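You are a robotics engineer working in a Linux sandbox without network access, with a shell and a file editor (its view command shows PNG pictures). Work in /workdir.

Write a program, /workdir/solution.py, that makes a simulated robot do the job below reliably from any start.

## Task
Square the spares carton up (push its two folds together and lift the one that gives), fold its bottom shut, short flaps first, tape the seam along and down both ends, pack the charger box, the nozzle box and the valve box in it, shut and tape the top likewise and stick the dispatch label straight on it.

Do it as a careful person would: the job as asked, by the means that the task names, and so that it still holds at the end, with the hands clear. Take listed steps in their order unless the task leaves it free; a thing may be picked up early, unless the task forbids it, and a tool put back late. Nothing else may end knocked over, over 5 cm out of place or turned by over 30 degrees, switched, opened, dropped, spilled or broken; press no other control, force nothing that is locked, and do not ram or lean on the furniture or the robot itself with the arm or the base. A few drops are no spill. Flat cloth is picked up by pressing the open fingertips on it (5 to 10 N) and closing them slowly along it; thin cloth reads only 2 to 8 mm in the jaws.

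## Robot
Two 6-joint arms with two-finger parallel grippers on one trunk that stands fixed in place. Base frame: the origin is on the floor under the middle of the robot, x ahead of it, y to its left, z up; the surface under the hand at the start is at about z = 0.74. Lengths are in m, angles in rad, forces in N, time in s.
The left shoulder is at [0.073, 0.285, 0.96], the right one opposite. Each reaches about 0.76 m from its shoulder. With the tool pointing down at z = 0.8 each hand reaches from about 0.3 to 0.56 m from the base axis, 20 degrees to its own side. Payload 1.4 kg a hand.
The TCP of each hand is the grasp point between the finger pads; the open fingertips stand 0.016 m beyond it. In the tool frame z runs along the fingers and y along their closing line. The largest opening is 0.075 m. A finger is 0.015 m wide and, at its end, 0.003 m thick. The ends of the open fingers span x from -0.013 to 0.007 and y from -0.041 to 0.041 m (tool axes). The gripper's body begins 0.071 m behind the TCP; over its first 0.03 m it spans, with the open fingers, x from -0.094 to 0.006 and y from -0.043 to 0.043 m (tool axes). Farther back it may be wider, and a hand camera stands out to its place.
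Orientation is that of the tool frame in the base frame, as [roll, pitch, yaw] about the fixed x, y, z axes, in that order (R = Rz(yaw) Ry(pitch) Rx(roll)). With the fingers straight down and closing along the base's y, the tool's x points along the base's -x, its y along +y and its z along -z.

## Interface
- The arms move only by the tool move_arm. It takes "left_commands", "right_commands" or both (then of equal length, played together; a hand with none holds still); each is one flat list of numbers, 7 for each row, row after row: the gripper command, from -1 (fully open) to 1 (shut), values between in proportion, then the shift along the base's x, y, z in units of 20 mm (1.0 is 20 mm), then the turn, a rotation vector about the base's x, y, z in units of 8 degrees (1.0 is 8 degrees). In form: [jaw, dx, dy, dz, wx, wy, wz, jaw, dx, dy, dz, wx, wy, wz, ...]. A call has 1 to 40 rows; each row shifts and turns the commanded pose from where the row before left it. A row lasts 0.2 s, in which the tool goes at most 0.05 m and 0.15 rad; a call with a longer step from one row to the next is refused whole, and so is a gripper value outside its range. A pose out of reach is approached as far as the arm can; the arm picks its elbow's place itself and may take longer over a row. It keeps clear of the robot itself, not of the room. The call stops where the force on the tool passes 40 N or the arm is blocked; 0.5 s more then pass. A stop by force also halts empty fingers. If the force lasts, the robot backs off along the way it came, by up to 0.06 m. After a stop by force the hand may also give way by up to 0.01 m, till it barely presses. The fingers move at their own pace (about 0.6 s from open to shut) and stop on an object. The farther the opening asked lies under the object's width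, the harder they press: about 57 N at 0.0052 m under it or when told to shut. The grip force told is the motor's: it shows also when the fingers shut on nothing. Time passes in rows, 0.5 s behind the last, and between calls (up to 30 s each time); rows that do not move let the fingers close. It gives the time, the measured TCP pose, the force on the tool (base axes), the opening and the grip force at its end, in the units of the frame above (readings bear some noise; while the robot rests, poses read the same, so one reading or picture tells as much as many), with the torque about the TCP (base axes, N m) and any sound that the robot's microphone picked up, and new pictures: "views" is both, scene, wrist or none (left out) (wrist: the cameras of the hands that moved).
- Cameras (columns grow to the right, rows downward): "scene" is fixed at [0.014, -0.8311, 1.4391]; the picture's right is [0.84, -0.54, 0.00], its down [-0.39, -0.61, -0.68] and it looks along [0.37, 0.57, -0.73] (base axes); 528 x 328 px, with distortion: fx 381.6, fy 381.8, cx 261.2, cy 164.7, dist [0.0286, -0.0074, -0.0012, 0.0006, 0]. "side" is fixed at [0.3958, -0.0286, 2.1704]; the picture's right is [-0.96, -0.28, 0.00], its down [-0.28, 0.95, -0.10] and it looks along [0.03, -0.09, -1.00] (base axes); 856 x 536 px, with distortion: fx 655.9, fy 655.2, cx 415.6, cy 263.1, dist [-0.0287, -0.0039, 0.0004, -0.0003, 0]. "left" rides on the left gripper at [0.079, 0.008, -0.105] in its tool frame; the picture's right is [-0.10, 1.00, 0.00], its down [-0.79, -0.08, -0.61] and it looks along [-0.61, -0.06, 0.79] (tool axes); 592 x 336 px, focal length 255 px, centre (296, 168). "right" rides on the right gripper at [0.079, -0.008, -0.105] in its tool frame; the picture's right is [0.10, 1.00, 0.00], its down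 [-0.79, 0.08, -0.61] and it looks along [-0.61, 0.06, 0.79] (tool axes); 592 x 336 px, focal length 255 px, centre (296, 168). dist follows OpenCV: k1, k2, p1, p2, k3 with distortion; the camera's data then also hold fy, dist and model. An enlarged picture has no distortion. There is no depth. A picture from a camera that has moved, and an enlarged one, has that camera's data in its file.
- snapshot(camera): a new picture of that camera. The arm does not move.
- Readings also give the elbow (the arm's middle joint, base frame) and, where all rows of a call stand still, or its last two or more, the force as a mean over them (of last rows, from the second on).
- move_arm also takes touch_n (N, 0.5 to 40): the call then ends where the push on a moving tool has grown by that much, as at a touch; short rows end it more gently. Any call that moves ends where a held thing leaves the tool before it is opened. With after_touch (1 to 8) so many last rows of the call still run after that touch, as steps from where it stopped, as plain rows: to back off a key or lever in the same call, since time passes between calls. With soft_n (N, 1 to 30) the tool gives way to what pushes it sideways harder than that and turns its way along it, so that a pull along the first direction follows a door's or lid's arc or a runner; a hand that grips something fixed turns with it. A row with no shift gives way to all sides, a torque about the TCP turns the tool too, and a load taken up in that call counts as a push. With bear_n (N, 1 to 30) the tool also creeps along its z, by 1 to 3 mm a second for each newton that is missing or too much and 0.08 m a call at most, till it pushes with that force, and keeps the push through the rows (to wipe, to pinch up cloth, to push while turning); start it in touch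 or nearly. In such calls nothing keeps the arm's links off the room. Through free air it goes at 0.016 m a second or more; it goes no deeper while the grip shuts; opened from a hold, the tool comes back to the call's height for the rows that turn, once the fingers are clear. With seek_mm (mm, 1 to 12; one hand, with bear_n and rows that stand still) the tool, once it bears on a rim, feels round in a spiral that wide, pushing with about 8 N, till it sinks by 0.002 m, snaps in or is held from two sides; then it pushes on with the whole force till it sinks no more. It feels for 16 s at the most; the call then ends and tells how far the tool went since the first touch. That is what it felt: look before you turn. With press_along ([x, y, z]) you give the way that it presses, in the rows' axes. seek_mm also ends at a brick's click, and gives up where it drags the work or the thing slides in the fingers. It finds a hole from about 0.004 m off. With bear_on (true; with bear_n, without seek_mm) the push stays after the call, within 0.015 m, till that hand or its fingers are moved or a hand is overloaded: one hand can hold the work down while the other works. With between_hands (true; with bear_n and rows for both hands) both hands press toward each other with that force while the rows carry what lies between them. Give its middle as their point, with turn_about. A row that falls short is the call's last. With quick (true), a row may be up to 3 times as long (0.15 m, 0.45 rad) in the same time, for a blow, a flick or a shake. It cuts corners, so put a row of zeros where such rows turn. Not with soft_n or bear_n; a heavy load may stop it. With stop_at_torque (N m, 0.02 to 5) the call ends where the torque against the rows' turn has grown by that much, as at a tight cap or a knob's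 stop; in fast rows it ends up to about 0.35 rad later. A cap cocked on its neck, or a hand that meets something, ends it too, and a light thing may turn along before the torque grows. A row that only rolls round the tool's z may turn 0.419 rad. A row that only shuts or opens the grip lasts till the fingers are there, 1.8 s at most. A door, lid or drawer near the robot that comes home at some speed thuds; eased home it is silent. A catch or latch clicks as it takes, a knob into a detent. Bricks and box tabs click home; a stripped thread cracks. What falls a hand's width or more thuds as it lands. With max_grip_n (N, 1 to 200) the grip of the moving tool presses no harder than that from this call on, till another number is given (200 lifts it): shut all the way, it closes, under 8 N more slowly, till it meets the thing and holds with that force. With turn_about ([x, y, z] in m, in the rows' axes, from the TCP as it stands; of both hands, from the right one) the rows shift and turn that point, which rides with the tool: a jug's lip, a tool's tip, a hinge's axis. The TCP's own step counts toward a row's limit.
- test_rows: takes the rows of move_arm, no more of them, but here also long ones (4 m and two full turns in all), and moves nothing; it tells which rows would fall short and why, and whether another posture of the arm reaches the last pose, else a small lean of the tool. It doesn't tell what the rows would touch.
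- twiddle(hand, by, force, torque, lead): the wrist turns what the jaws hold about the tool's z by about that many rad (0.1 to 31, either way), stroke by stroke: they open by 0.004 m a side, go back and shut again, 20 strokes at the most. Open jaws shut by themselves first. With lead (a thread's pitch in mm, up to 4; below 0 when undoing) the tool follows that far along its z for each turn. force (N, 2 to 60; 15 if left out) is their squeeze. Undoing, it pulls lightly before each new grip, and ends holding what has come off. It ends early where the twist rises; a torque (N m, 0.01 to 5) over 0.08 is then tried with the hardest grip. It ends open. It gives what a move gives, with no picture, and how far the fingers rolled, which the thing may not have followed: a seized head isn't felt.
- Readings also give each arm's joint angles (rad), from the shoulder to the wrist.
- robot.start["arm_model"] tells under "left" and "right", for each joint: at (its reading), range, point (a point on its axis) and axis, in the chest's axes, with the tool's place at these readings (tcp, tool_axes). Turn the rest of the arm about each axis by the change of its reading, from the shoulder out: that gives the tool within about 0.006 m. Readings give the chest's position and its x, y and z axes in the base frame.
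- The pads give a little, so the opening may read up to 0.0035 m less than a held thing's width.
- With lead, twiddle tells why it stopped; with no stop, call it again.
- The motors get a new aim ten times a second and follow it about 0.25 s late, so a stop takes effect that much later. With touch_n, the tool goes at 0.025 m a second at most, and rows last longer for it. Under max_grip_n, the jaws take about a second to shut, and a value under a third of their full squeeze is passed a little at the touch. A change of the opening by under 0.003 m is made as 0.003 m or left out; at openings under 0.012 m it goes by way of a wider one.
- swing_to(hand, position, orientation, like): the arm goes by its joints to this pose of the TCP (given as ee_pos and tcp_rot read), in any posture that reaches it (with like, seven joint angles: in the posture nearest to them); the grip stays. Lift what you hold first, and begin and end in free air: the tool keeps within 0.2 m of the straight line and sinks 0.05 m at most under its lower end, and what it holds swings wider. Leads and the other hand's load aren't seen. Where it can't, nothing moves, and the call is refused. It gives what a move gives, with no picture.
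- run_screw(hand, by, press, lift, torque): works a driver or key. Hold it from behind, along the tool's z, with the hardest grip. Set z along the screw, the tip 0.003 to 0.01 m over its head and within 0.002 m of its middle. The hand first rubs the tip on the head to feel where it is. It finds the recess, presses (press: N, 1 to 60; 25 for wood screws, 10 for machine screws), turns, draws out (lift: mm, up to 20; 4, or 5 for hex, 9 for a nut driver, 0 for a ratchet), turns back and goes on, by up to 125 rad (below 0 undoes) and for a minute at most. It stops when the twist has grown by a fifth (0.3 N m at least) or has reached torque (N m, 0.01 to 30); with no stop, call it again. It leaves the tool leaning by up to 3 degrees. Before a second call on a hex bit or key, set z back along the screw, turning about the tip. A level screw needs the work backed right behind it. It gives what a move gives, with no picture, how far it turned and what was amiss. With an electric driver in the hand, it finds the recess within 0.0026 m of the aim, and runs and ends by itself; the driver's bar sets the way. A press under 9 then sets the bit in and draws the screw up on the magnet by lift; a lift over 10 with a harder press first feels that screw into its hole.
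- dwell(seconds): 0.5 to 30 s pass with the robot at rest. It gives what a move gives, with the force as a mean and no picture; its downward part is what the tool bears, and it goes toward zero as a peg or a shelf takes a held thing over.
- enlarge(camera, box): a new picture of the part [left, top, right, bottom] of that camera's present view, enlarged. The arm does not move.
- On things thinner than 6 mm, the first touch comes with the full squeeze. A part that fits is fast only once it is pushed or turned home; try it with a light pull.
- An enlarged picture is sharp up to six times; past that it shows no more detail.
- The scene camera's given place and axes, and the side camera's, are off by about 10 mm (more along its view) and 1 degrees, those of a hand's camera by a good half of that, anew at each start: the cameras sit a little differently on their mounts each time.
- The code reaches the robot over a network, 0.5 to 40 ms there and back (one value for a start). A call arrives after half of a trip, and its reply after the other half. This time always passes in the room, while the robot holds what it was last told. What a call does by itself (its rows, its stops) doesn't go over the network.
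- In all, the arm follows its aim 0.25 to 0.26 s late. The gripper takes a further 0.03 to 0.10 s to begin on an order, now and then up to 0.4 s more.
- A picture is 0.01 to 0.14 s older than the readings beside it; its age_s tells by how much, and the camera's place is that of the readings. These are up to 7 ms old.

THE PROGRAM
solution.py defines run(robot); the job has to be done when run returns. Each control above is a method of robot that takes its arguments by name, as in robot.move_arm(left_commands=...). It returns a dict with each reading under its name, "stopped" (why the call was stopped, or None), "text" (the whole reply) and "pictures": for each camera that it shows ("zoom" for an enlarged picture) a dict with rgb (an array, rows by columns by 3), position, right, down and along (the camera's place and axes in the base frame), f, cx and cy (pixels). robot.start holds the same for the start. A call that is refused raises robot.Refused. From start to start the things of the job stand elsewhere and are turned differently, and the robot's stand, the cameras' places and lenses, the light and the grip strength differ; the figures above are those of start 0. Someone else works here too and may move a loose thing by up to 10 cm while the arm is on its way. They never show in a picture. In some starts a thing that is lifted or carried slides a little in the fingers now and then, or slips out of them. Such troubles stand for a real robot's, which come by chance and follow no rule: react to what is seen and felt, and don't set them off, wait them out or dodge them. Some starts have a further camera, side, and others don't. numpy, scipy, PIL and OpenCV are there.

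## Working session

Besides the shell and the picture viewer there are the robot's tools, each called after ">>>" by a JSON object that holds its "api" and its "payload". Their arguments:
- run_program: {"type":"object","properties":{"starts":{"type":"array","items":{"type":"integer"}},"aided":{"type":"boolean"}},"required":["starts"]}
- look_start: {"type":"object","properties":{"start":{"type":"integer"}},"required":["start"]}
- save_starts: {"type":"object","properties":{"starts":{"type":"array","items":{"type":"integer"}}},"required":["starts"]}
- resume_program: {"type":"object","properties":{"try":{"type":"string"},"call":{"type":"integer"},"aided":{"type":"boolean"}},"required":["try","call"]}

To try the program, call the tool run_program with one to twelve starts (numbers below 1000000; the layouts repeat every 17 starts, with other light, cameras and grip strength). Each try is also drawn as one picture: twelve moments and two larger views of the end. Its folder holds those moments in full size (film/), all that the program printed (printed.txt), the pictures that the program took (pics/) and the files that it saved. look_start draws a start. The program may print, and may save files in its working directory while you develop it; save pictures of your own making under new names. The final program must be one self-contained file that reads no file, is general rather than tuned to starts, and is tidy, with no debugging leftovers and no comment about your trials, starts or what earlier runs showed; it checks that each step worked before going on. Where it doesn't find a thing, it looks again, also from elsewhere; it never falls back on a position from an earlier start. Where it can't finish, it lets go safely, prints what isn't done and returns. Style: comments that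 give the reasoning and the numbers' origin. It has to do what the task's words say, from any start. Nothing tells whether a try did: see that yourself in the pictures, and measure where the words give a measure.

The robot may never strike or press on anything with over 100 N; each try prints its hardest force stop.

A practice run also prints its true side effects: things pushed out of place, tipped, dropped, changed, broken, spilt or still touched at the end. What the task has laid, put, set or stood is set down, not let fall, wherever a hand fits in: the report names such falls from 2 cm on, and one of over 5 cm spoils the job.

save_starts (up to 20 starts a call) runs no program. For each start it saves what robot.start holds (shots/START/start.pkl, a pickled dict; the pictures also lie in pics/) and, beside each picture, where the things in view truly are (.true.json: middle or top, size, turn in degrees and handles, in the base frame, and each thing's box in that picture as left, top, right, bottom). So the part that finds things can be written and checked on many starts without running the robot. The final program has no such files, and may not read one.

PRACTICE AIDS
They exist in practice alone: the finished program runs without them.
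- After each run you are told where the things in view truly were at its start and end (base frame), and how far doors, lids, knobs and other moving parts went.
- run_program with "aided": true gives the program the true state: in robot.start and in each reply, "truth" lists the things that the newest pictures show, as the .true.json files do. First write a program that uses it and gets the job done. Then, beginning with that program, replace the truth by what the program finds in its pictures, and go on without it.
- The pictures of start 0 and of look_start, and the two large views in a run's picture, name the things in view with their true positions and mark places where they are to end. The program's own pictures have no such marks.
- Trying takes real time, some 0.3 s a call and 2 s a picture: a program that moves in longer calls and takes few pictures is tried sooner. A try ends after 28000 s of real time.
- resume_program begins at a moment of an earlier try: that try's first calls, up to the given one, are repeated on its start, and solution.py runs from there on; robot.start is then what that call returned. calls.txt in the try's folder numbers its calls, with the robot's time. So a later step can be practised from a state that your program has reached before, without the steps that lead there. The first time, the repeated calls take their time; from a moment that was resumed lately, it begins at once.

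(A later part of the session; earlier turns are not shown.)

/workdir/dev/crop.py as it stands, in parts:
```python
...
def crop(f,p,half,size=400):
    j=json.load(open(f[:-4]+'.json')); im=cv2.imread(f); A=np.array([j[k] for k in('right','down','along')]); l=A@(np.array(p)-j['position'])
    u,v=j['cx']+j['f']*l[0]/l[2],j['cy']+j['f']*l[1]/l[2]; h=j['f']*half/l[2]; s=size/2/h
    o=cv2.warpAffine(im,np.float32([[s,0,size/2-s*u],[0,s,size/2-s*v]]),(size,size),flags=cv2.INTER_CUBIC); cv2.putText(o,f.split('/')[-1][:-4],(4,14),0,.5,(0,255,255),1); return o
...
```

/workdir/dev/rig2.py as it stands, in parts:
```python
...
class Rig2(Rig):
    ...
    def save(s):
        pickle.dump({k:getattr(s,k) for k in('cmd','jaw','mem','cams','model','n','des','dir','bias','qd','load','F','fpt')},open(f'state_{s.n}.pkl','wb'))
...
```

```bash
cd /workdir; sed -n 150,446p src/b_arm.py
```

```text
            return self.joints(Way(way.p + (way.R - R) @ self.point, R))

        turned, keep = np.zeros(3), vec(0.02, 0.02, 0.02, 0.03, 0.13, 0.03)
        for _ in range(5):
            q, spare = solved(turned)
            beyond = q - np.clip(q, RANGE[:, 0] + keep, RANGE[:, 1] - keep)
            if np.abs(beyond).max() < 0.003:
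                break
            slopes = np.column_stack([solved(turned + 0.01 * axis)[0] - q for axis in (X, Y, Z)]) / 0.01
            turned -= np.linalg.lstsq(slopes[beyond != 0], beyond[beyond != 0], rcond=0.1)[0]
        if spare < -0.015 or norm(turned) > 0.4 or np.abs(beyond).max() > 0.05:
            raise Trouble(f"the {self.name} arm cannot reach {np.round(way.p, 2)}")
        return q

    def ease(self, q, spare=1.0):
        """How far (rad) a posture is from the joints' ends; below 0 it cannot be taken.
        Near its ends the fifth joint folds the hand against the wrist, so it keeps 0.25 more."""
        margin = np.minimum(q - RANGE[:, 0], RANGE[:, 1] - q) - vec(0, 0, 0, 0, 0.25, 0)
        return np.minimum(margin.min(-1), 10 * spare)

    def here(self, jaw=None, push=(0, 0, 0)):
        """The pose that the hand was last sent to."""
        return Way(*self.true(self.aim)[:2], jaw, push)

    def spheres(self, q=None, opening=None, laden=True):
        """The arm as spheres: 15 from the shoulder to the wrist, then the hand and what it holds."""
        p, R, places = self.true(q)
        hand = np.vstack([hand_spheres(self.width if opening is None else opening), self.cargo[:None if laden else 0]])
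        mix = np.vstack([np.linspace(np.eye(8)[i], np.eye(8)[j], n) for i, j, n in ((1, 2, 5), (6, 3, 7), (4, 7, 3))])
        radii = np.r_[np.linspace(0.055, 0.05, 5), [0.042] * 9, 0.05, hand[:, 3]]
        centres = np.concatenate([mix @ places, p[..., None, :] + hand[:, :3] @ np.swapaxes(R, -1, -2)], -2)
        return np.concatenate([centres, np.broadcast_to(radii[:, None], centres.shape[:-1] + (1,))], -1)

    def bulk(self, ways):
        """Spheres for each waypoint: of the arm as it stands, and of the posture that is commanded to make it push.
        The robot keeps the commanded postures of its arms apart."""
        q = np.array([self.joints(way)[0] for way in ways])
        pushing = q + [self.levers(posture, self.point) @ way.push / STIFFNESS for posture, way in zip(q, ways)]
        return np.concatenate([self.spheres(q, ways[0].jaw), self.spheres(pushing, ways[0].jaw, False)], -2)

    def levers(self, q, point):
        """Joint torques per newton (6 x 3) for a force at this point of the tool."""
        p, R, places, axes = self.chain(q)
        return np.cross(axes, p + R @ point - places[:6])

    def give(self, q):
        """How far the pushing point gives way for each newton (3 x 3)."""
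        levers = self.levers(q, self.point)
        return levers.T @ (levers / STIFFNESS[:, None])

    def bearable(self, push):
        """The push, cut down to what the soft joints can keep up."""
        return push / max(norm(self.give(self.aim) @ push) / STRAIN, 1)

    def sag(self, q):
        """How far the joints stay behind their command in free air. The motors know the arm's own weight (as if 13 N
        at the elbow and 12 N at the wrist), but not what the hand holds."""
        cargo = self.levers(q, self.weight_at) @ Z * self.weight
        own = self.levers(q, vec(-0.04, 0, -0.145)) @ Z * 12 - np.eye(6)[1] * 13 * UPPER * np.sin(q[1])
        return (LAG + GEAR_LOSS * np.abs(own + cargo) / STIFFNESS) * self.drift + self.bias + cargo / STIFFNESS

    def command_for(self, q, push):
        """The pose to ask for so that the soft joints come to rest at q and push with that force."""
        self.drift = np.clip(self.drift + (q - self.aim) / 0.003, -1, 1)
        self.aim, self.push = q, push
        q = q + self.sag(q) + self.levers(q, self.point) @ push / STIFFNESS
        return self.chain(np.clip(q, RANGE[:, 0] + 0.005, RANGE[:, 1] - 0.005))[:2]

    def tip(self, q=None):
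        """Where the tool's pushing point is."""
        p, R, _ = self.true(q)
        return p + R @ self.point

    def miss(self):
        return self.tip() - self.tip(self.aim)


def sphere_gap(a, b):
    """Least gap between each set of spheres in the stack a and the spheres b."""
    square = (a[..., :3] ** 2).sum(-1)[..., None] + (b[..., :3] ** 2).sum(-1)[..., None, :] \
        - 2 * a[..., :3] @ np.swapaxes(b[..., :3], -1, -2)
    return (np.sqrt(np.maximum(square, 0)) - a[..., 3:] - b[..., None, :, 3]).min((-1, -2))


class Rig:
    """Moves both arms along true poses, and finds ways round obstacles."""

    def __init__(self, robot):
        self.robot = robot
        self.arms = {name: Arm(name) for name in HANDS}
        self.heard = ""
        self.random = np.random.default_rng(0)
        self.read(robot.start)
        self.restart(False)

    def read(self, reply):
        for name, arm in self.arms.items():
            if name + "_ee_pos" in reply:
                R = Rotation.from_euler("xyz", reply[name + "_tcp_rot"]).as_matrix()
                arm.q = arm.solve(np.array(reply[name + "_ee_pos"]), R)[0]
                arm.width = reply[name + "_gripper_width"]

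    def restart(self, stopped):
        """At the start and after a stop, both hands' commands begin from the measured poses.
        But an arm that was pushing springs back before it is read, so its command is only known roughly."""
        for arm in self.arms.values():
            arm.aim, arm.command = arm.q, arm.chain(arm.q)[:2]
            arm.drift, arm.bias, arm.push, arm.unsure = np.zeros(6), np.zeros(6), np.zeros(3), stopped

    def call(self, control, **arguments):
        try:
            reply = getattr(self.robot, control)(**arguments)
        except self.robot.Refused as refusal:
            raise Trouble(f"{control} was refused: {refusal}")
        self.read(reply)
        self.heard += reply["text"]
        return reply

    def play(self, tracks, **options):
        """Send tracks of (joints, opening, push), one sample for each 0.2 s, as rows of move_arm."""
        count = len(next(iter(tracks.values())))
        rows, pushes = {name: [] for name in tracks}, []
        for i in range(count):
            steps = {}
            for name, track in tracks.items():
                arm = self.arms[name]
                q, arm.jaw, push = track[i]
                before, arm.command = arm.command, arm.command_for(q, push)
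                steps[name] = arm.command[0] - before[0], rotvec(arm.command[1] @ before[1].T)
            # A row may go 0.05 m and 0.15 rad; its units are 20 mm and 8 degrees.
            parts = int(max(max(norm(d) / 0.049, norm(r) / 0.148) for d, r in steps.values())) + 1
            for name, (d, r) in steps.items():
                rows[name] += [[1 - 2 * self.arms[name].jaw / OPEN, *(d / parts / 0.02), *(r / parts / np.radians(8))]] * parts
            pushes += [{name: self.arms[name].push for name in tracks}] * parts
            if i == count - 1 or len(pushes) > 35:
                reply = self.call("move_arm", **{n + "_commands": np.ravel(r).tolist() for n, r in rows.items()}, **options)
                if reply["stopped"]:
                    self.restart(True)
                    raise Trouble("a move was stopped: " + reply["stopped"])
                short = re.search(r"out of reach[^(]*\(row (\d+)", reply["text"])
                if short:
                    self.fell_short(pushes[int(short[1]) - 1])
                rows, pushes = {name: [] for name in tracks}, []

    def fell_short(self, pushes):
        """A row that falls short is its call's last, and leaves the command about where the arm got to."""
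        short = max(norm(self.arms[name].miss()) for name in pushes)
        for name, push in pushes.items():
            arm = self.arms[name]
            arm.aim, arm.unsure = arm.q, True
            arm.command = arm.command_for(arm.q, push)
        if short > 0.02:
            raise Trouble("an arm fell short")

    def settle(self, name):
        """Rows only shift the command; where that is not known for sure, a swing to the present pose sets it anew."""
        arm = self.arms[name]
        if arm.unsure:
            q = arm.q
            p, R = arm.chain(q + arm.sag(q))[:2]
            with suppress(Trouble):
                self.call("swing_to", hand=name, position=p.tolist(), orientation=Rotation.from_matrix(R).as_euler("xyz").tolist(), like=np.insert(q, 2, 0).tolist())
                arm.aim, arm.command, arm.push, arm.unsure = q, (p, R), np.zeros(3), False

    def move(self, speed=0.1, swivel=35, rate=20, wait=0, **ways):
        """Straight moves through waypoints (left=..., right=...), the hands keeping step with each other."""
        ways = {name: way if isinstance(way, list) else [way] for name, way in ways.items()}
        last = {name: arm.here(arm.jaw, arm.push) for name, arm in self.arms.items()}
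        tracks = {name: [] for name in ways}
        for i in range(max(map(len, ways.values()))):
            legs = {name: (last[name], way[min(i, len(way) - 1)]) for name, way in ways.items()}
            seconds = max(max(norm(b.p - a.p) / speed, np.degrees(norm(rotvec(b.R @ a.R.T))) / swivel, norm(b.push - a.push) / rate)
                          for a, b in legs.values())
            count = int(seconds / 0.2 - 1e-6) + 1
            for name, (a, b) in legs.items():
                arm, jaw = self.arms[name], a.jaw if b.jaw is None else b.jaw
                for f in np.arange(1, count + 1) / count:
                    q = arm.posture(Way(a.p + f * (b.p - a.p), matrix(f * rotvec(b.R @ a.R.T)) @ a.R))
                    tracks[name].append((q, jaw, a.push + f * (b.push - a.push)))
                last[name] = Way(b.p, b.R, jaw, b.push)
        # The spheres are about 10 mm fatter than the arms.
        gap = sphere_gap(*[arm.spheres(np.array([arm.aim] + [q for q, _, _ in tracks.get(name, [])])) for name, arm in self.arms.items()])
        if gap.min() < min(gap[0] - 0.003, -0.012):
            raise Trouble("the arms would meet")
        self.play({name: track + track[-1:] * round(wait / 0.2) for name, track in tracks.items()})

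    def grip(self, name, opening, force=200):
        """Work the jaws of a hand that stands still; gives the opening reached."""
        arm = self.arms[name]
        self.play({name: [(arm.aim, opening, arm.push)] * 4}, max_grip_n=force)
        return arm.width

    def trim(self, *names):
        """Take out what friction has left of the error, before fine work near this pose."""
        for name in names:
            arm = self.arms[name]
            short = arm.aim - arm.q
            # A joint that has to go back must first cross its friction band.
            back = (np.abs(short) > 0.004) & (short * arm.drift < 0)
            arm.drift[back] = np.sign(short[back])
            arm.bias += short * np.where(back, 0.5, 1)
        self.play({name: [(self.arms[name].aim, self.arms[name].jaw, self.arms[name].push)] for name in names})

    def clearance(self, name, q, blocks, opening=None, touched=None):
        """Least gap, for a stack of postures, to the table, the blocks, the arm's own links and the other arm.
        For work on the blocks in touched, the fingers' last 3 cm may touch those and the table, the rest may
        brush them, and the other arm is left out."""
        arm = self.arms[name]
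        body = spheres = arm.spheres(q, opening)
        gaps = [block.gap(spheres[..., 3:, :]).min(-1) for block in blocks] + [sphere_gap(spheres[..., 15:, :], spheres[..., :9, :])]
        if touched is None:
            gaps.append(sphere_gap(spheres, self.arms[HANDS[name == "left"]].spheres()))
        else:
            body = np.delete(spheres, 15 + np.flatnonzero(hand_spheres(0)[:, 2] > TIP - 0.04), axis=-2)
            gaps += [block.gap(body).min(-1) + 0.006 for block in touched]
        return np.min(gaps + [(body[..., 2] - body[..., 3]).min(-1) - TABLE], axis=0)

    def way_out(self, name, q, blocks, opening):
        """A posture with more room that can be reached from q by a short straight shift which comes no nearer to anything."""
        arm = self.arms[name]
        gap, (p, R, _) = self.clearance(name, q, blocks, opening), arm.true(q)
        if gap > MARGIN:
            return q
        shifts = [0.06 * unit(d) for d in [-R[:, 2], *(np.array(list(np.ndindex(3, 3, 3))) - 1)] if d.any()]
        ends, spare = map(np.array, zip(*[arm.joints(Way(p + shift, R)) for shift in shifts]))
        lines = np.linspace(q, ends, 9)[1:]
        gaps = self.clearance(name, lines, blocks, opening)
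        merit = np.minimum(gaps, MARGIN + 0.004) + 2 * np.minimum(np.minimum.accumulate(gaps) - gap, 0) - 0.0005 * np.arange(8)[:, None]
        merit = np.where(arm.ease(lines) >= min(arm.ease(q), 0.05), merit, -1) - (spare < 0)
        return lines[np.unravel_index(merit.argmax(), merit.shape)] if merit.max() > gap else q

    def route(self, name, ends, blocks, opening):
        """Joint postures from one end to the other that keep the margin; nearer only where the ends are, or if there is no other way."""
        arm, margin = self.arms[name], MARGIN
        end_gap = self.clearance(name, ends, blocks, opening)

        def free(a, b):
            q = np.linspace(a, b, int(np.abs(b - a).max() / 0.04) + 2)
            wanted = (end_gap - 0.004 + 0.06 * np.abs(q[:, None] - ends).max(-1)).min(-1)
            return (self.clearance(name, q, blocks, opening) >= np.minimum(wanted, margin)).all()

        if free(*ends):
            return list(ends)
        # Two trees of postures grow from the ends till they meet; then corners are cut.
        trees = [[(q, None)] for q in ends]
        for i in range(2400):
            tree, facing, margin = trees[i % 2], trees[1 - i % 2], MARGIN - 0.01 * (i // 800)
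            about = tree[self.random.integers(len(tree))][0] if self.random.random() < 0.5 else ends[i % 2]
            target = np.clip(about + self.random.normal(0, self.random.choice([0.08, 0.2, 0.5, 1.0]), 6), *RANGE.T)
            near = min(tree, key=lambda node: norm(node[0] - target))
            q = near[0] + (target - near[0]) * min(1, 0.6 / norm(target - near[0]))
            if arm.ease(q) < min(0.1, arm.ease(near[0])) or not free(near[0], q):
                continue
            tree.append((q, near))
            met = min(facing, key=lambda node: norm(node[0] - q))
            if free(q, met[0]):
                break
        else:
            raise Trouble(f"no free way for the {name} arm")
        path = []
        for node in (tree[-1], met)[::1 - 2 * (i % 2)]:
            path.reverse()
            while node:
                path.append(node[0])
                node = node[1]
        for _ in range(60):
            if len(path) > 2:
                i, j = np.sort(self.random.choice(len(path) - 1, 2, replace=False))
                a, b = (path[k] + (path[k + 1] - path[k]) * self.random.random() for k in (i, j))
                if free(a, b):
                    path[i + 1:j + 1] = [a, b]
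        return path

    def travel(self, name, goal, blocks, jaw=None, pace=1.0):
        """Go through free air to a waypoint or a posture."""
        arm = self.arms[name]
        self.settle(name)
        if isinstance(goal, Way):
            goal, jaw = arm.posture(goal), goal.jaw if jaw is None else jaw
        jaw = arm.jaw if jaw is None else jaw
        opening = max(jaw, arm.width)
        ends = np.array([self.way_out(name, q, blocks, opening) for q in (arm.aim, goal)])
        track = []
        # 0.2 m/s and 0.65 rad/s stay within what a row allows; near things it goes at under half of that.
        # The arm trails its command, so it waits at each corner, and takes 0.6 s to come to rest at the end.
        for path, share, rest, width in (([arm.aim, ends[0]], 0.45, 1, arm.jaw), (self.route(name, ends, blocks, opening), pace, 2, jaw), ([ends[1], goal], 0.45, 3, jaw)):
            dense = np.vstack([np.linspace(a, b, 20) for a, b in zip(path, path[1:])])
            p, R = arm.chain(dense)[:2]
            seconds = np.r_[0, np.cumsum(np.maximum(norm(np.diff(p, axis=0)) / 0.2, norm(rotvec(R[1:] @ np.swapaxes(R[:-1], 1, 2))) / 0.65))] / share
            times = np.linspace(0, seconds[-1], int(seconds[-1] / 0.2) + 2)[1:]
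            if seconds[-1] > 1e-6:
                track += [(q, width) for q in [*np.column_stack([np.interp(times, seconds, c) for c in dense.T]), *[path[-1]] * rest]]
        arm.bias = np.zeros(6)
        self.play({name: [(q, width, np.zeros(3)) for q, width in track + [(goal, jaw)]]})
        arm.unsure |= norm(arm.miss()) > 0.011       # more than friction accounts for
        if norm(arm.miss()) > 0.025:
            raise Trouble(f"the {name} hand did not arrive")
```

```bash
cd /workdir; python - <<'E'
from PIL import Image,ImageDraw
d='runs/097_start50/pics/'
fs=['1188_right','1189_zoom','1197_right','1198_zoom','1203_right','1204_zoom','1242_side','1278_right','1279_zoom']
S=Image.new('RGB',(1500,3*300))
for k,f in enumerate(fs):
    im=Image.open(d+f+'.png').convert('RGB')
    if 'side' in f: im=im.crop((250,100,650,340))
    im=im.resize((500,300)); ImageDraw.Draw(im).text((4,4),f,fill='yellow'); S.paste(im,((k%3)*500,(k//3)*300))
S.save('pics/a.png')
E
grep -n "held" runs/097_start*/log.txt | grep -v "box" | awk '{print $1,$2,$0}' | sed -E 's/^[^ ]+ [^ ]+ //' | cut -c1-130 | grep -E "turned" | head -80
```

```text
runs/097_start17/log.txt:137:[465 672s] held slid [-0. -2. -7.] turned [-0. -2. -1.] (0.55 127) | vs truth [16.  0. -5.]
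runs/097_start17/log.txt:139:[471 679s] held slid [ 0. -1. -6.] turned [-1. -1. -1.] (0.66 156) | vs truth [14.  1. -6.]
runs/097_start17/log.txt:193:[527 757s] held slid [ 1. -2. -5.] turned [-0.  1. -1.] (0.91 214) | vs truth [15.  6.  2.]
runs/097_start17/log.txt:218:[621 913s] held slid [-1. -2.  7.] turned [-1. -1. -0.] (0.95 62) | vs truth [18.  6. -4.]
runs/097_start17/log.txt:232:[671 990s] held slid [ 3. -0. -0.] turned [ 0. -0. -0.] (0.83 89) | vs truth [13.  2. -2.]
runs/097_start17/log.txt:240:[704 1034s] held slid [-1. -0. -3.] turned [-0. -1.  0.] (0.79 84) | vs truth [13.  0. -3.]
runs/097_start17/log.txt:253:[754 1118s] held slid [ 4. -0.  3.] turned [ 0. -1.  0.] (0.87 59) | vs truth [13. -2. -3.]
runs/097_start17/log.txt:263:[789 1176s] held slid [22.  0. -3.] turned [  0. -18.   0.] (0.59 43) | vs truth [ 7. 14. -5.]
runs/097_start17/log.txt:344:[1023 1422s] held slid [-0. -2. -3.] turned [-0. -2. -1.] (0.60 137) | vs truth [16. -0. -6.]
runs/097_start17/log.txt:346:[1030 1430s] held slid [ 1. -1. -3.] turned [-1. -1. -1.] (0.61 140) | vs truth [15. -0. -6.]
runs/097_start17/log.txt:402:[1080 1502s] held slid [ 1. -2. -3.] turned [-1. -0. -2.] (0.89 210) | vs truth [14.  5.  4.]
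runs/097_start22/log.txt:132:[462 627s] held slid [ 0. -2. -2.] turned [ 0.  2. -1.] (0.58 166) | vs truth [ 3.  3. -5.]
runs/097_start22/log.txt:134:[469 634s] held slid [-1. -2. -4.] turned [-0.  0. -2.] (0.58 156) | vs truth [ 3.  3. -3.]
runs/097_start22/log.txt:188:[520 711s] held slid [-1. -1. -6.] turned [ 0. -1. -1.] (0.61 162) | vs truth [4. 8. 4.]
runs/097_start22/log.txt:222:[644 910s] held slid [ 4.  0. -3.] turned [ 0. -1. -0.] (0.56 69) | vs truth [10. -2.  4.]
runs/097_start22/log.txt:233:[676 961s] held slid [1. 0. 8.] turned [-0. -2.  1.] (0.94 50) | vs truth [-1.  4. -5.]
runs/097_start22/log.txt:241:[709 1004s] held slid [ 2. -0.  2.] turned [-0.  0. -0.] (0.82 70) | vs truth [ 2. -3. -1.]
runs/097_start22/log.txt:251:[744 1059s] held slid [ 5. -0. -4.] turned [ 0.  0. -0.] (0.67 37) | vs truth [6. 2. 3.]
runs/097_start22/log.txt:333:[975 1321s] held slid [-1. -2. -3.] turned [-0.  1. -1.] (0.62 177) | vs truth [ 3.  1. -5.]
runs/097_start22/log.txt:335:[982 1328s] held slid [-2. -2. -4.] turned [-0.  0. -2.] (0.59 157) | vs truth [ 3.  1. -3.]
runs/097_start22/log.txt:390:[1037 1403s] held slid [-1. -1. -6.] turned [ 0. -1. -1.] (0.58 152) | vs truth [4. 6. 5.]
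runs/097_start24/log.txt:137:[480 738s] held slid [ 7. -2. -4.] turned [ 0. -1. -1.] (0.46 109) | vs truth [  9.  -4. -11.]
runs/097_start24/log.txt:139:[487 746s] held slid [ 7. -3. -4.] turned [ 0. -1. -1.] (0.56 154) | vs truth [ 8. -2. -9.]
runs/097_start24/log.txt:193:[540 826s] held slid [ 7. -2. -6.] turned [ 0. -3. -1.] (0.72 221) | vs truth [13.  5.  4.]
runs/097_start24/log.txt:256:[768 1195s] held slid [-2. -0.  6.] turned [ 0.  1. -0.] (0.83 101) | vs truth [ 3. -2. -4.]
runs/097_start24/log.txt:264:[800 1230s] held slid [0. 1. 0.] turned [ 1. -1. -0.] (0.61 79) | vs truth [12. -1. -1.]
runs/097_start24/log.txt:266:[813 1255s] held slid [ 1. -0.  0.] turned [ 0. -4.  0.] (0.91 119) | vs truth [ 4. -2. -2.]
runs/097_start24/log.txt:280:[863 1329s] held slid [ 1. -0.  2.] turned [ 0. -1. -0.] (0.34 35) | vs truth [11.  2. -4.]
runs/097_start24/log.txt:288:[896 1372s] held slid [ 0. -2.  1.] turned [-0. -1. -0.] (0.90 114) | vs truth [ 6. -1. -3.]
runs/097_start24/log.txt:298:[928 1426s] held slid [ 8. -0.  1.] turned [-0.  1. -0.] (0.68 55) | vs truth [11.  2. -5.]
runs/097_start24/log.txt:306:[961 1469s] held slid [-2. -1. -1.] turned [-0. -1. -0.] (0.97 92) | vs truth [ 7. -1. -2.]
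runs/097_start24/log.txt:316:[993 1522s] held slid [ 5.  0. -0.] turned [ 0. -1.  0.] (0.41 29) | vs truth [ 5. -3. -4.]
runs/097_start24/log.txt:324:[1026 1566s] held slid [14. -1.  5.] turned [ -0. -14.   0.] (0.59 51) | vs truth [15. -9. -1.]
runs/097_start24/log.txt:328:[1041 1593s] held slid [16.  0. 10.] turned [-0. -1.  0.] (0.53 35) | vs truth [20. -7. -4.]
runs/097_start24/log.txt:340:[1092 1668s] held slid [ 2. -1.  0.] turned [-0. -3.  0.] (0.30 20) | vs truth [ 6. -3. -3.]
runs/097_start24/log.txt:348:[1125 1717s] held slid [ 1. -2.  3.] turned [ -1. -13.  -1.] (0.61 49) | vs truth [ 6. -4. -0.]
runs/097_start24/log.txt:429:[1353 1952s] held slid [ 3. -3. -6.] turned [-0.  0. -1.] (0.57 152) | vs truth [  9.  -4. -10.]
runs/097_start24/log.txt:431:[1360 1959s] held slid [ 3. -2. -5.] turned [-0.  1. -1.] (0.55 150) | vs truth [ 7. -5. -9.]
runs/097_start24/log.txt:485:[1418 2036s] held slid [ 5. -2. -8.] turned [ 0. -2. -1.] (0.69 220) | vs truth [13.  4.  4.]
runs/097_start28/log.txt:147:[487 653s] held slid [ 0. -0. -2.] turned [ 0.  1. -1.] (0.48 113) | vs truth [-2.  1. -5.]
runs/097_start28/log.txt:149:[494 661s] held slid [ 0. -0. -3.] turned [-0.  0. -1.] (0.59 137) | vs truth [-4.  1. -3.]
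runs/097_start28/log.txt:203:[546 735s] held slid [-3.  0.  0.] turned [ 1. -0. -1.] (0.76 215) | vs truth [-1.  1.  1.]
runs/097_start30/log.txt:147:[495 654s] held slid [-0. -1. -5.] turned [-0. -1. -0.] (0.62 171) | vs truth [-3. -1. -3.]
runs/097_start30/log.txt:149:[502 662s] held slid [-0. -1. -4.] turned [-0.  0. -1.] (0.59 157) | vs truth [-5. -1. -3.]
runs/097_start30/log.txt:203:[553 740s] held slid [-1. -1. -5.] turned [ 0. -1. -1.] (0.54 145) | vs truth [-5.  1.  4.]
runs/097_start30/log.txt:234:[713 1007s] held slid [ 5.  1. -1.] turned [ 0. -1.  1.] (0.72 76) | vs truth [-1. -4.  2.]
runs/097_start30/log.txt:244:[749 1064s] held slid [ 2. -1.  2.] turned [ 0.  0. -0.] (0.95 81) | vs truth [-3. -1. -3.]
runs/097_start30/log.txt:254:[784 1123s] held slid [23. -0. -3.] turned [  0. -22.   0.] (0.53 31) | vs truth [-9. 10. -8.]
runs/097_start30/log.txt:335:[1017 1377s] held slid [-2. -2. -6.] turned [-0. -0. -0.] (0.61 168) | vs truth [-4. -1. -3.]
runs/097_start30/log.txt:337:[1024 1384s] held slid [-1. -1. -5.] turned [-0. -0. -1.] (0.63 173) | vs truth [-6. -3. -3.]
runs/097_start30/log.txt:391:[1076 1457s] held slid [-2. -1. -6.] turned [ 0. -1. -1.] (0.58 162) | vs truth [-4.  3.  4.]
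runs/097_start36/log.txt:164:[541 747s] held slid [ 5. -1. -4.] turned [ 1. -1. -1.] (0.26 56) | vs truth [-2.  6. -8.]
runs/097_start36/log.txt:166:[548 755s] held slid [ 5. -1. -5.] turned [-1. -1. -1.] (0.56 130) | vs truth [-2.  8. -6.]
runs/097_start36/log.txt:220:[599 832s] held slid [-0. -1.  3.] turned [-0.  0. -2.] (0.68 217) | vs truth [ 4.  9. -2.]
runs/097_start36/log.txt:244:[684 964s] held slid [ 0.  1. -1.] turned [-0. -1.  0.] (0.69 69) | vs truth [-6.  9. -6.]
runs/097_start36/log.txt:252:[717 1006s] held slid [ 4. -0.  7.] turned [ 1.  0. -0.] (0.82 89) | vs truth [-3.  6. -3.]
runs/097_start36/log.txt:262:[753 1071s] held slid [-2. -1.  0.] turned [-0.  0. -0.] (0.90 63) | vs truth [-2.  4. -1.]
runs/097_start36/log.txt:272:[789 1131s] held slid [ 4. -0.  1.] turned [-0. -1.  0.] (0.61 30) | vs truth [-3.  6. -2.]
runs/097_start36/log.txt:353:[1018 1377s] held slid [ 5. -2. -4.] turned [ 0. -0. -0.] (0.29 66) | vs truth [-2.  6. -7.]
runs/097_start36/log.txt:355:[1025 1385s] held slid [ 6. -1. -6.] turned [-1. -1. -1.] (0.64 155) | vs truth [-2.  7. -4.]
runs/097_start36/log.txt:381:[1064 1437s] held slid [ 1. -1.  2.] turned [-0. -0. -3.] (0.80 254) | vs truth [ 2.  8. -1.]
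runs/097_start36/log.txt:396:[1128 1517s] held slid [ 5. -1. -4.] turned [ 0. -0. -1.] (0.56 127) | vs truth [-2.  6. -7.]
runs/097_start36/log.txt:398:[1135 1524s] held slid [ 5. -1. -5.] turned [-0. -1. -1.] (0.64 156) | vs truth [-2.  8. -5.]
runs/097_start36/log.txt:452:[1186 1596s] held slid [-0. -1.  2.] turned [-0. -1. -3.] (0.79 255) | vs truth [ 2.  7. -2.]
runs/097_start42/log.txt:139:[481 736s] held slid [ 1. -1.  1.] turned [ 0. -4. -0.] (0.47 103) | vs truth [ 3. -0. -8.]
runs/097_start42/log.txt:141:[488 744s] held slid [ 1. -1.  1.] turned [ 0. -4. -0.] (0.62 126) | vs truth [ 2.  1. -8.]
runs/097_start42/log.txt:194:[540 822s] held slid [ 2. -1. -0.] turned [-0. -4. -1.] (0.86 190) | vs truth [4. 7. 2.]
runs/097_start42/log.txt:224:[645 989s] held slid [ 4. -1.  1.] turned [-1. -1.  0.] (0.64 74) | vs truth [6. 2. 2.]
runs/097_start42/log.txt:234:[680 1050s] held slid [ 5. -0.  1.] turned [-0. -1.  0.] (0.84 71) | vs truth [ 1.  0. -3.]
runs/097_start42/log.txt:244:[712 1104s] held slid [-3. -1. -2.] turned [-0. -7. -0.] (0.40 22) | vs truth [6. 3. 0.]
runs/097_start42/log.txt:253:[746 1149s] held slid [10. -0. 11.] turned [ 0. 22.  0.] (0.68 41) | vs truth [ -4.  12. -12.]
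runs/097_start42/log.txt:334:[971 1396s] held slid [-1. -1. -2.] turned [ 0. -1. -0.] (0.65 146) | vs truth [ 2. -1. -8.]
runs/097_start42/log.txt:336:[978 1404s] held slid [-1. -1. -1.] turned [ 0.  0. -0.] (0.69 146) | vs truth [ 2. -0. -8.]
runs/097_start42/log.txt:391:[1029 1478s] held slid [-1. -1. -1.] turned [-0.  0. -1.] (0.77 179) | vs truth [5. 8. 2.]
runs/097_start50/log.txt:156:[516 689s] held slid [ 2. -2.  1.] turned [ -1. -14.  -0.] (0.52 126) | vs truth [ 6.  5. -2.]
runs/097_start50/log.txt:158:[523 697s] held slid [ 2. -1.  3.] turned [ -1. -15.  -2.] (0.63 133) | vs truth [ 8.  8. -2.]
runs/097_start50/log.txt:212:[584 779s] held slid [ 2. -2. 10.] turned [-0. -9. -3.] (0.62 175) | vs truth [ 7. 12.  1.]
runs/097_start50/log.txt:236:[669 906s] held slid [ 5. -0.  9.] turned [-1. -2. -0.] (0.35 31) | vs truth [-1.  6. -3.]
runs/097_start50/log.txt:244:[702 950s] held slid [ 3. -2. -1.] turned [-0.  0. -1.] (0.70 80) | vs truth [-1.  4. -4.]
runs/097_start50/log.txt:254:[734 1001s] held slid [2. 1. 3.] turned [-0. -0.  1.] (0.80 51) | vs truth [ 0.  8. -1.]
```

View /workdir/pics/a.png

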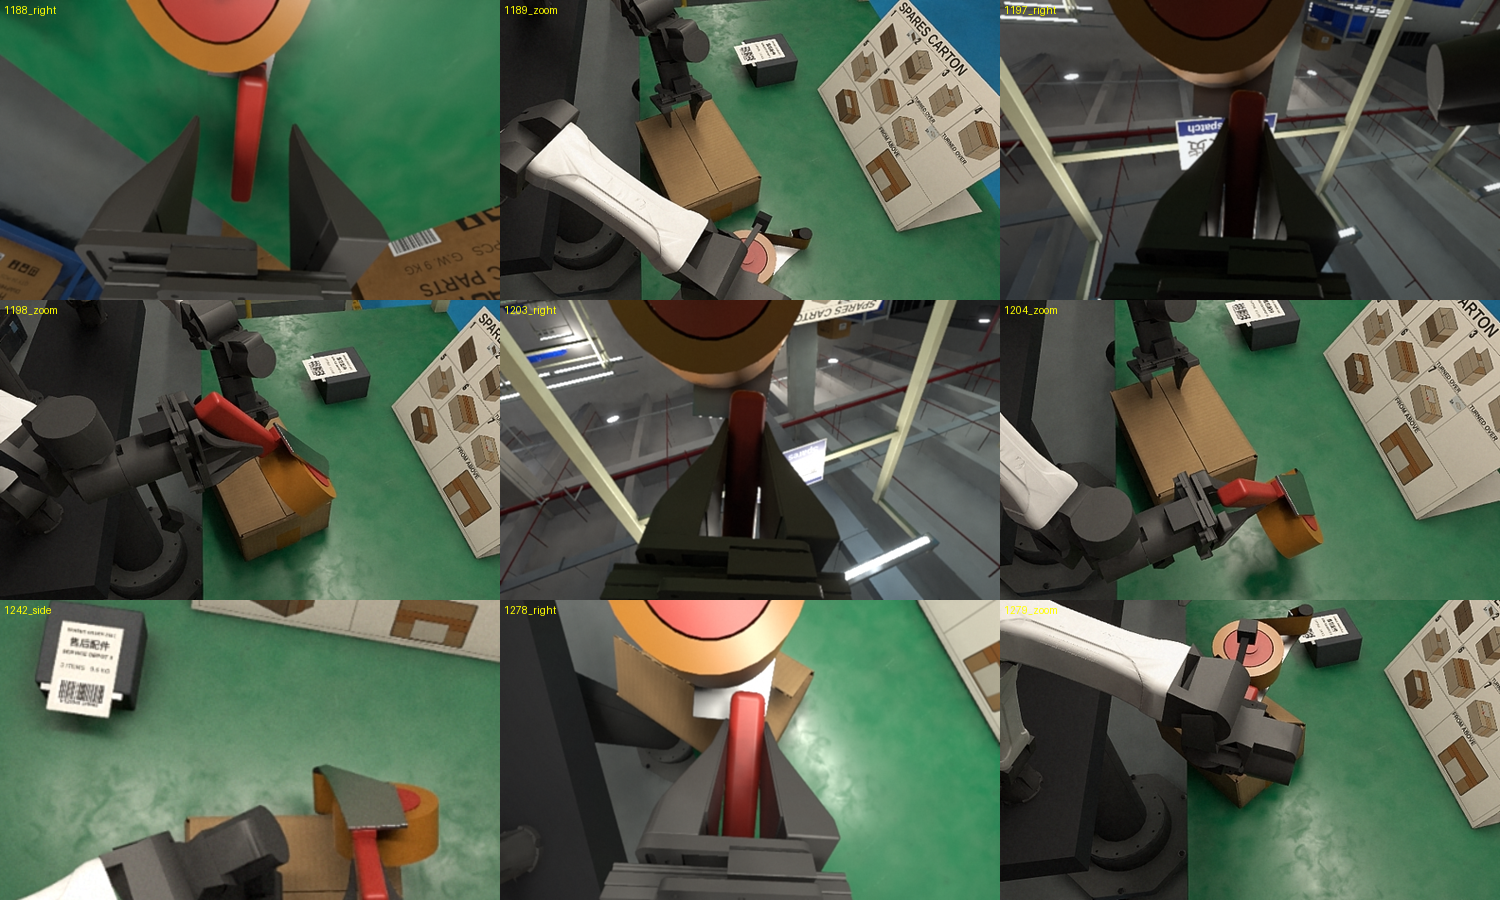

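```bash
cd /workdir; grep -E "held|glance gun|shift|refresh gun" runs/097_start50/log.txt | cut -c1-160; sed -n 135,191p src/d_things.py; sed -n 120,241p src/i_pack.py
```

```text
[464 628s] refresh gun x 0.570 y -0.476 yaw 6 (0.76 168) | gun 12,9,2(0.76 168)
[464 628s] shift gun [-0.08  0.   40.  ] 1.0 |  |
[464 628s] shifting -0.08 [0.423 0.    0.906] 1 1.0 |  |
[468 632s] glance gun x 0.571 y -0.476 yaw 5 (0.77 172) | gun 14,8,1(0.77 172)
[482 650s] refresh gun x 0.493 y -0.472 yaw 48 (0.64 210) | gun 9,10,2(0.64 210)
[507 675s] glance gun x 0.492 y -0.472 yaw 48 (0.76 146) | gun 7,10,2(0.76 146)
[516 689s] held slid [ 2. -2.  1.] turned [ -1. -14.  -0.] (0.52 126) | vs truth [ 6.  5. -2.]
[523 697s] held slid [ 2. -1.  3.] turned [ -1. -15.  -2.] (0.63 133) | vs truth [ 8.  8. -2.]
[584 779s] held slid [ 2. -2. 10.] turned [-0. -9. -3.] (0.62 175) | vs truth [ 7. 12.  1.]
[596 792s] refresh gun x 0.495 y -0.476 yaw 47 (0.64 219) | gun 7,10,2(0.64 219)
[669 906s] held slid [ 5. -0.  9.] turned [-1. -2. -0.] (0.35 31) | vs truth [-1.  6. -3.]
[702 950s] held slid [ 3. -2. -1.] turned [-0.  0. -1.] (0.70 80) | vs truth [-1.  4. -4.]
[734 1001s] held slid [2. 1. 3.] turned [-0. -0.  1.] (0.80 51) | vs truth [ 0.  8. -1.]
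[774 1059s] held slid [-11.   0. -19.] turned [ 0. 14.  0.] (0.39 27) | vs truth [-4.  8. 22.]
[803 1101s] refresh gun x 0.495 y -0.475 yaw 47 (0.63 187) | gun 7,10,2(0.63 187)
[828 1134s] held slid [ 2. -2.  1.] turned [-0. -0. -1.] (0.89 58) | vs truth [ 1.  2. -2.]
[863 1191s] held slid [ 5. -1. -2.] turned [-0. -1.  0.] (0.83 40) | vs truth [ 2.  1. -2.]
[1108 1444s] refresh gun x 0.496 y -0.475 yaw 47 (0.69 183) | gun 9,10,2(0.69 183)
[1131 1468s] glance gun x 0.494 y -0.476 yaw 47 (0.77 146) | gun 7,9,2(0.77 146)
[1140 1481s] held slid [ 3. -0.  9.] turned [  0. -17.   0.] (0.24 54) | vs truth [-12.   1. -12.]
[1146 1487s] held slid [4. 0. 7.] turned [  0. -17.  -0.] (0.29 65) | vs truth [-13.   3. -11.]
[1323 1740s] held slid [-0. -2. 26.] turned [  0. -17.  -3.] (0.68 152) | vs truth [ 7. 11. -3.]
[1336 1753s] refresh gun x 0.499 y -0.483 yaw 45 (0.63 210) | gun 7,10,2(0.63 210)
[1350 1777s] refresh gun x 0.499 y -0.483 yaw 45 (0.63 181) | gun 8,10,2(0.63 181)
[1372 1817s] refresh gun x 0.500 y -0.483 yaw 45 (0.67 180) | gun 9,10,2(0.67 180)
[1398 1844s] glance gun x 0.499 y -0.483 yaw 45 (0.75 146) | gun 7,10,2(0.75 146)
[1407 1857s] held slid [-0. -1. -5.] turned [ 0. -0. -1.] (0.39 93) | vs truth [ 8.  5. -2.]
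[1414 1865s] held slid [-0. -1. -6.] turned [-0. -1. -2.] (0.65 147) | vs truth [ 8.  6. -1.]
[1467 1936s] held slid [ 0. -2. -4.] turned [-0. -3. -2.] (0.79 208) | vs truth [ 8. 12.  3.]
[1479 1949s] refresh gun x 0.500 y -0.481 yaw 43 (0.63 207) | gun 7,11,2(0.63 207)
[1543 2064s] refresh gun x 0.501 y -0.483 yaw 43 (0.71 144) | gun 8,10,2(0.71 144)
[1543 2064s] shifting -0.08 [0.423 0.    0.906] 1 1.0 |  |
[1547 2067s] glance gun x 0.503 y -0.480 yaw 43 (0.66 156) | gun 11,13,2(0.66 156)
[1561 2085s] refresh gun x 0.554 y -0.476 yaw 6 (0.77 258) | gun 12,8,1(0.77 258)
[1567 2090s] refresh gun x 0.554 y -0.476 yaw 7 (0.80 227) | gun 11,8,2(0.80 227)

# The tape gun's own axes: forward along the handle, toward the side that leads when taping, and along the roll.
# It lies on the table with the third pointing down.
HANDLE = Block((-0.095, 0.0175, 0), np.eye(3), (0.126, 0.022, 0.027))
ROLL, ROLL_RADIUS, HUB_RADIUS, GUN_HALF = vec(0.031, -0.007, 0), 0.054, 0.036, 0.029
ROLLER, ROLLER_RADIUS = vec(0.136, 0.053, 0), 0.012
CIRCLE = np.array([heading(a) for a in range(0, 360, 15)])
GUN_SPHERES = np.vstack([beads((-0.148, 0.0175, 0), (-0.04, 0.0175, 0), 0.017, 0.017, 7),
                         [[*(ROLL + 0.03 * c + Z * z), 0.025] for c in CIRCLE[::3] for z in (-0.006, 0.006)],
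                         beads(ROLLER - Z * 0.018, ROLLER + Z * 0.018, 0.012, 0.012, 3),
                         beads((0.11, 0.035, -0.015), (0.11, 0.035, 0.015), 0.015, 0.015, 2), [[-0.04, -0.022, 0.018, 0.016]]])


def gun_parts(origin, axes):
    """The handle, the roll, and the hub that shows on one face of the roll."""
    parts = [(HANDLE.corners(), "red"), (np.vstack([ROLL + ROLL_RADIUS * CIRCLE + Z * z for z in (-0.025, 0.025)]), "roll"),
             (ROLL + HUB_RADIUS * CIRCLE - Z * 0.025, "red")]
    return [(origin + corners @ axes.T, paint) for corners, paint in parts]


# The ways in which a loose thing can rest: which of its own directions points down, and how high its origin then lies.
# The first is the proper one. After a fall, the gun may stand on its roll, on its roller, or lie on its other side.
RESTS = {"gun": [(Z, GUN_HALF), (-heading(69.3), 0.05), (heading(97.1), 0.048), (-Z, GUN_HALF)],
         **{name: [(-axis, size @ axis / 2) for axis in (Z, Y, X)] for name, (size, _) in BOXES.items()}}


def resting(name, values):
    """A loose thing's origin and axes. What it rests on may be raised above the table."""
    down, height = RESTS[name][values.get("rest", 0)]
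    return vec(values["x"], values["y"], TABLE + values.get("raised", 0) + height), frame(-Z, heading(values["yaw"])) @ frame(down, Z if down[0] == -1 else X).T


def lying_gun(values):
    return resting("gun", values)


def gun_model(values):
    return gun_parts(*lying_gun(values))


MODELS = dict(dict.fromkeys(BOXES, box_model), feeder=feeder_model, leaflet=leaflet_model, gun=gun_model, carton=carton_model)


def obstacle(name, values):
    """The blocks that the arms have to keep clear of."""
    if name == "carton":
        return Carton(values).blocks()
    if name == "leaflet":
        return [leaflet_front(values), placed(values, (LEAFLET[0] / 4, 0), LEAFLET * vec(0.5, 1, 1))]
    if name == "feeder":
        return [placed(values, (FEEDER_BACK, 0), FEEDER), Block(vec(values["x"], values["y"], TABLE + FEEDER[2]), turn(Z, values["yaw"]), (*LABEL, 0.002))]
    if name == "gun":
        origin, axes = lying_gun(values)
        return [Block(origin + axes @ centre, axes, size) for centre, size in
                ((HANDLE.centre, (0.126, 0.024, 0.032)), ((0.02, -0.007, 0), (0.135, 0.11, 0.058)), ((0.115, 0.04, 0), (0.07, 0.05, 0.058)))]
    return [box_block(values)]

                if cost < options.get(key, (9,))[0]:
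                    options[key] = cost, hand, (box_grasp(name, *key[1:3]), twist, aside), entry
        return self.choose(lambda hand, pick, _: self.comfort(hand, picking(values, *pick), name), list(options.values()))

    def plan_relay(self, name, entries):
        """The left hand's pick, a free place from which the box can be packed, and the twist to set it down with."""
        def putting(goal):
            return self.choose(lambda pick, twist: self.comfort("left", picking(goal, pick[0], twist, 0), name),
                               [(1 - merit, pick, twist) for merit, pick in picks for twist in (0, 180)])

        def score(goal):
            rim = box_block(goal).spheres(0.015)[:, :3]
            room = min(self.room(rim, name), self.on_table(rim).min()) / 0.028
            if room < 1 or putting(goal)[1] < 0.3:
                return min(room, 1) - 9
            return min(self.plan_box(goal, entries)[1] / 0.7, 1)

        picks = []
        for skews, shares in (((0,), (0,)), ((-10, 0, 10), (-0.23, 0, 0.23))):      # askew or off centre only where there is little room
            for slant, end, aside, skew, share in product(range(-48, 61, 12), (0, 180), (-12, 0, 12), skews, shares):
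                pick = box_grasp(name, slant, 1, share), end + skew, aside
                picks.append((self.comfort("left", picking(self.things[name], *pick), name) - abs(aside) / 60 - abs(skew) / 100 - abs(share) / 2, pick))
            picks = sorted(picks, key=lambda pair: -pair[0])[:8]
            if picks[0][0] > 0.4:
                break
        goals = [(np.hypot(x - 0.38, y - 0.02) + abs(yaw + 20) / 500, dict(name=name, x=x, y=y, yaw=yaw))
                 for x, y, yaw in product(np.arange(0.22, 0.6, 0.035), np.arange(-0.1, 0.25, 0.035), range(-100, 80, 30))]
        (goal,), ease = self.choose(score, goals)
        (pick, twist), _ = putting(goal)
        return pick, goal, twist, min(ease, self.comfort("left", picking(self.things[name], *pick), name))

    def take_box(self, hand, name, pick):
        arm, (_, width, _), grasp = self.arms[hand], BOXES[name][0], pick[0]
        self.park(self.other(hand).name)
        self.travel(hand, picking(self.things[name], *pick)[0])
        stray = self.glance(name, hand)
        _, near, way = (way.shifted(stray) for way in picking(self.things[name], *pick))
        self.rig.move(speed=0.06, **{hand: near})
        self.rig.trim(hand)
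        self.rig.move(speed=0.05, **{hand: way})
        self.note("take", arm.miss())
        if all(abs(self.rig.grip(hand, 0, BOX_GRIP) - width) > 0.008 for _ in range(2)):      # a box that lies askew needs time to turn
            raise Trouble(f"the {name} was missed")
        arm.cargo, arm.weight, arm.weight_at = Block(*held(grasp), BOXES[name][0]).spheres(0.018), 1.5, held(grasp)[0]
        self.taken = name, hand, self.things.pop(name), pick
        self.rig.move(speed=0.02, wait=0.6, **{hand: arm.here().shifted(Z * 0.01)})      # it settles in the jaws as it comes free
        self.rig.move(speed=0.06, **{hand: arm.here().shifted(Z * 0.05)})

    def see_box(self, hand):
        name, _, _, (grasp, _, _) = self.taken
        return self.see_held(hand, grasp, lambda centre, axes: box_parts(name, centre, axes))

    def set_down(self, hand, ways):
        """Lower a box along these waypoints, let go of it once it bears, and leave by the same way."""
        arm, shut = self.arms[hand], [Way(way.p, way.R) for way in ways]
        try:
            self.rig.move(speed=0.07, **{hand: shut[:-1]})
            self.rig.trim(hand)
            # A push of 2.5 N carries the soft arm some 15 mm on, should the box hang higher than it seemed to.
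            self.rig.move(speed=0.04, rate=5, wait=0.4, **{hand: Way(shut[-1].p, shut[-1].R, None, -Z * (arm.weight + 2.5))})
            self.note("down", arm.miss())
            if arm.miss()[2] > 0.018:
                raise Trouble("something is in the box's way")
            arm.let_go()
            self.rig.move(**{hand: Way(*arm.true()[:2])})
            self.rig.grip(hand, ways[-1].jaw)
            self.note("open", arm.tip() - shut[-1].p - shut[-1].R[:, 2] * TIP)
        finally:
            self.rig.move(speed=0.08, **{hand: [way for way in shut[-2:0:-1] if way.p[2] > arm.here().p[2]] + shut[:1]})
        self.taken = None

    def put_box(self, hand, values, twist, aside=0):
        """Set the held box down on the table."""
        way = picking(values, self.taken[3][0], twist, aside)[-1]
        self.travel(hand, way.shifted(Z * 0.06, 0))
        way = picking(values, self.see_box(hand), twist, aside)[-1]
        self.set_down(hand, [way.shifted(Z * h) for h in (0.06, 0.015, 0)])
        self.things[values["name"]] = values

    def pack_box(self, name):
        """Put a box into the carton; if no grasp serves at both ends, the left hand first moves it to a better place."""
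        self.straighten()
        self.refresh(name)
        entries = self.entries(name)
        (hand, pick, entry), ease = self.plan_box(self.things[name], entries)
        self.note("box", name, hand, np.array(entry), pick[1:], ease, truth=False)
        if ease < 0.3:
            pick, goal, twist, ease = self.plan_relay(name, entries)
            self.note("relay", goal["x"], goal["y"], goal["yaw"], pick[1:], ease, truth=False)
            self.require(ease, "move the " + name)
            self.take_box("left", name, pick)
            self.put_box("left", goal, twist)
            self.refresh(name)
            (hand, pick, entry), ease = self.plan_box(self.things[name], entries)
            self.note("box", hand, np.array(entry), pick[1:], ease, truth=False)
        self.require(ease, "pack the " + name)
        self.take_box(hand, name, pick)
        self.travel(hand, self.entering(name, pick[0], *entry)[0], jaw=0)
        self.glance("carton", hand)
        if not self.packed:
            self.first_box = min(entry[0], 0.05)
        self.set_down(hand, self.entering(name, self.see_box(hand), *entry))
        self.things[name] = dict(name=name, **{key: self.carton.values[key] for key in NEAR_SPREAD})
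        if not self.check_in(name, hand):
            raise Trouble(f"the {name} does not show in the carton")

    def check_in(self, name, hand="right"):
        """Look down into the carton; a box counts as packed if a quarter of its top's area shows there in its paint."""
        carton, (size, paint) = self.carton, BOXES[name]
        grid = np.stack(np.meshgrid(np.arange(-0.112, 0.113, CELL), np.arange(-0.076, 0.077, CELL), [0]), -1).reshape(-1, 3)
        points = vec(*carton.centre[:2], FLOOR + 0.04) + grid @ carton.axes.T
        for count in (1, 3):
            for view in self.look(hand, points.mean(0) + 0.03 * carton.u, 0.32, count, (70, 85)):
                view.screens = carton.blocks()
                area = sample(view.paint(paint), view.project(points[view.sees(points)])).sum() * CELL ** 2
                self.note("inside", name, area / size[0] / size[1], truth=False)
                if area > 0.25 * size[0] * size[1]:
                    del self.things[name]
                    self.fallen.discard(name)
                    self.packed.append(name)
                    return True
        return False
```

```bash
cd /workdir; for d in runs/08[5-9]_start* runs/09[0-7]_start*; do f=$d/log.txt; [ -f $f ] || continue; r=$(grep -B1 -E "\] top " $f | grep held | sed -E 's/.*turned \[ *[-0-9.]+ +([-0-9.]+).*\(([0-9.]+) .*/\1(\2)/' | tr '\n' ' '); [ -n "$r" ] && echo "$d $r"; done; grep -n -A14 "^def new_grasp" src/*.py | cut -c1-200; grep -n -A12 "def note_gun" dev/h.py
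```

```text
runs/085_start0 -2.(0.39) 
runs/085_start10 -0.(0.63) -0.(0.52) 
runs/085_start4 2.(0.45) 2.(0.43) 1.(0.43) 
runs/085_start7 -2.(0.56) 
runs/085_start8 3.(0.26) 2.(0.42) 
runs/085_start9 1.(0.51) -2.(0.45) 
runs/091_start0 -1.(0.58) -5.(0.44) 
runs/091_start11 1.(0.47) -1.(0.45) 
runs/091_start12 0.(0.53) 0.(0.51) 1.(0.55) 
runs/091_start14 -2.(0.50) 
runs/091_start5 -1.(0.51) -5.(0.54) 
runs/091_start7 -5.(0.57) -2.(0.59) 
runs/093_start20 -1.(0.34) -1.(0.55) 
runs/093_start25 -4.(0.43) 
runs/093_start29 -0.(0.53) -3.(0.59) 
runs/093_start31 1.(0.50) 2.(0.62) 
runs/093_start32 -1.(0.53) 
runs/093_start33 -0.(0.41) -1.(0.41) 
runs/096_start23 1.(0.55) 2.(0.59) 
runs/096_start24 -2.(0.54) 0.(0.55) -0.(0.54) 
runs/096_start36 -0.(0.29) -1.(0.39) -0.(0.38) -0.(0.43) 
runs/096_start38 0.(0.27) 0.(0.42) 
runs/096_start42 0.(0.39) 
runs/096_start50 -1.(0.42) 
runs/097_start17 -2.(0.55) -2.(0.60) 
runs/097_start22 2.(0.58) 1.(0.62) 
runs/097_start24 -1.(0.46) 0.(0.57) 
runs/097_start28 1.(0.48) 
runs/097_start30 -1.(0.62) -0.(0.61) 
runs/097_start36 -1.(0.26) -0.(0.29) -0.(0.56) 
runs/097_start42 -4.(0.47) -1.(0.65) 
runs/097_start50 -14.(0.52) -17.(0.24) -0.(0.39) 
src/b_arm.py:59:def new_grasp(at, tool):
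src/b_arm.py-60-    """A grasp: the TCP's place and the tool's axes in the held thing's axes, and how far that has since slid and turned."""
src/b_arm.py-61-    return dict(at=at, tool=tool, slid=np.zeros(3), turned=np.zeros(3))
src/b_arm.py-62-
src/b_arm.py-63-
src/b_arm.py-64-def held(grasp):
src/b_arm.py-65-    """The held thing's origin and axes, in tool axes."""
src/b_arm.py-66-    axes = matrix(grasp["turned"]) @ grasp["tool"].T
src/b_arm.py-67-    return grasp["slid"] - axes @ grasp["at"], axes
src/b_arm.py-68-
src/b_arm.py-69-
src/b_arm.py-70-def holding(grasp, origin, axes, jaw=0, push=(0, 0, 0)):
src/b_arm.py-71-    """The hand's waypoint for this pose of the held thing."""
src/b_arm.py-72-    held_origin, held_axes = held(grasp)
src/b_arm.py-73-    R = axes @ held_axes.T
140:def note_gun(b,f,views,hand):
141-    d=b.rig.robot; p,R,_=b.arms[hand].true(); o,a=held(f); n=min([n for n in ('red tape gun',*BOXES) if n in d.T],key=lambda n:norm(d.T[n]['centre']-p),default=None); t=d.T.get(n)
142-    d.log('held slid',np.round(f['slid']*1e3),'turned',np.round(np.degrees(f['turned'])),'(%.2f %d)'%(f.support,f.count),'| vs truth',np.round((p+R@o-t['centre'])*1e3) if t and n in d.fresh else '-')
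143-    if INRUN:
144-        for v in views: v.maps={}
145-        pickle.dump((f,views,d.T),open(f'gun_{d.n}.pkl','wb'))
146-Bench.note_gun=note_gun
147-def note_crash(b,e):
148-    if not isinstance(e,Trouble): b.rig.robot.log('CRASH',traceback.format_exc()[-700:])
149-Bench.note_crash=note_crash
150-_att=Job.attempt
151-def attempt(b,step,*a):
152-    t=b.taped; ok=_att(b,step,*a)
```

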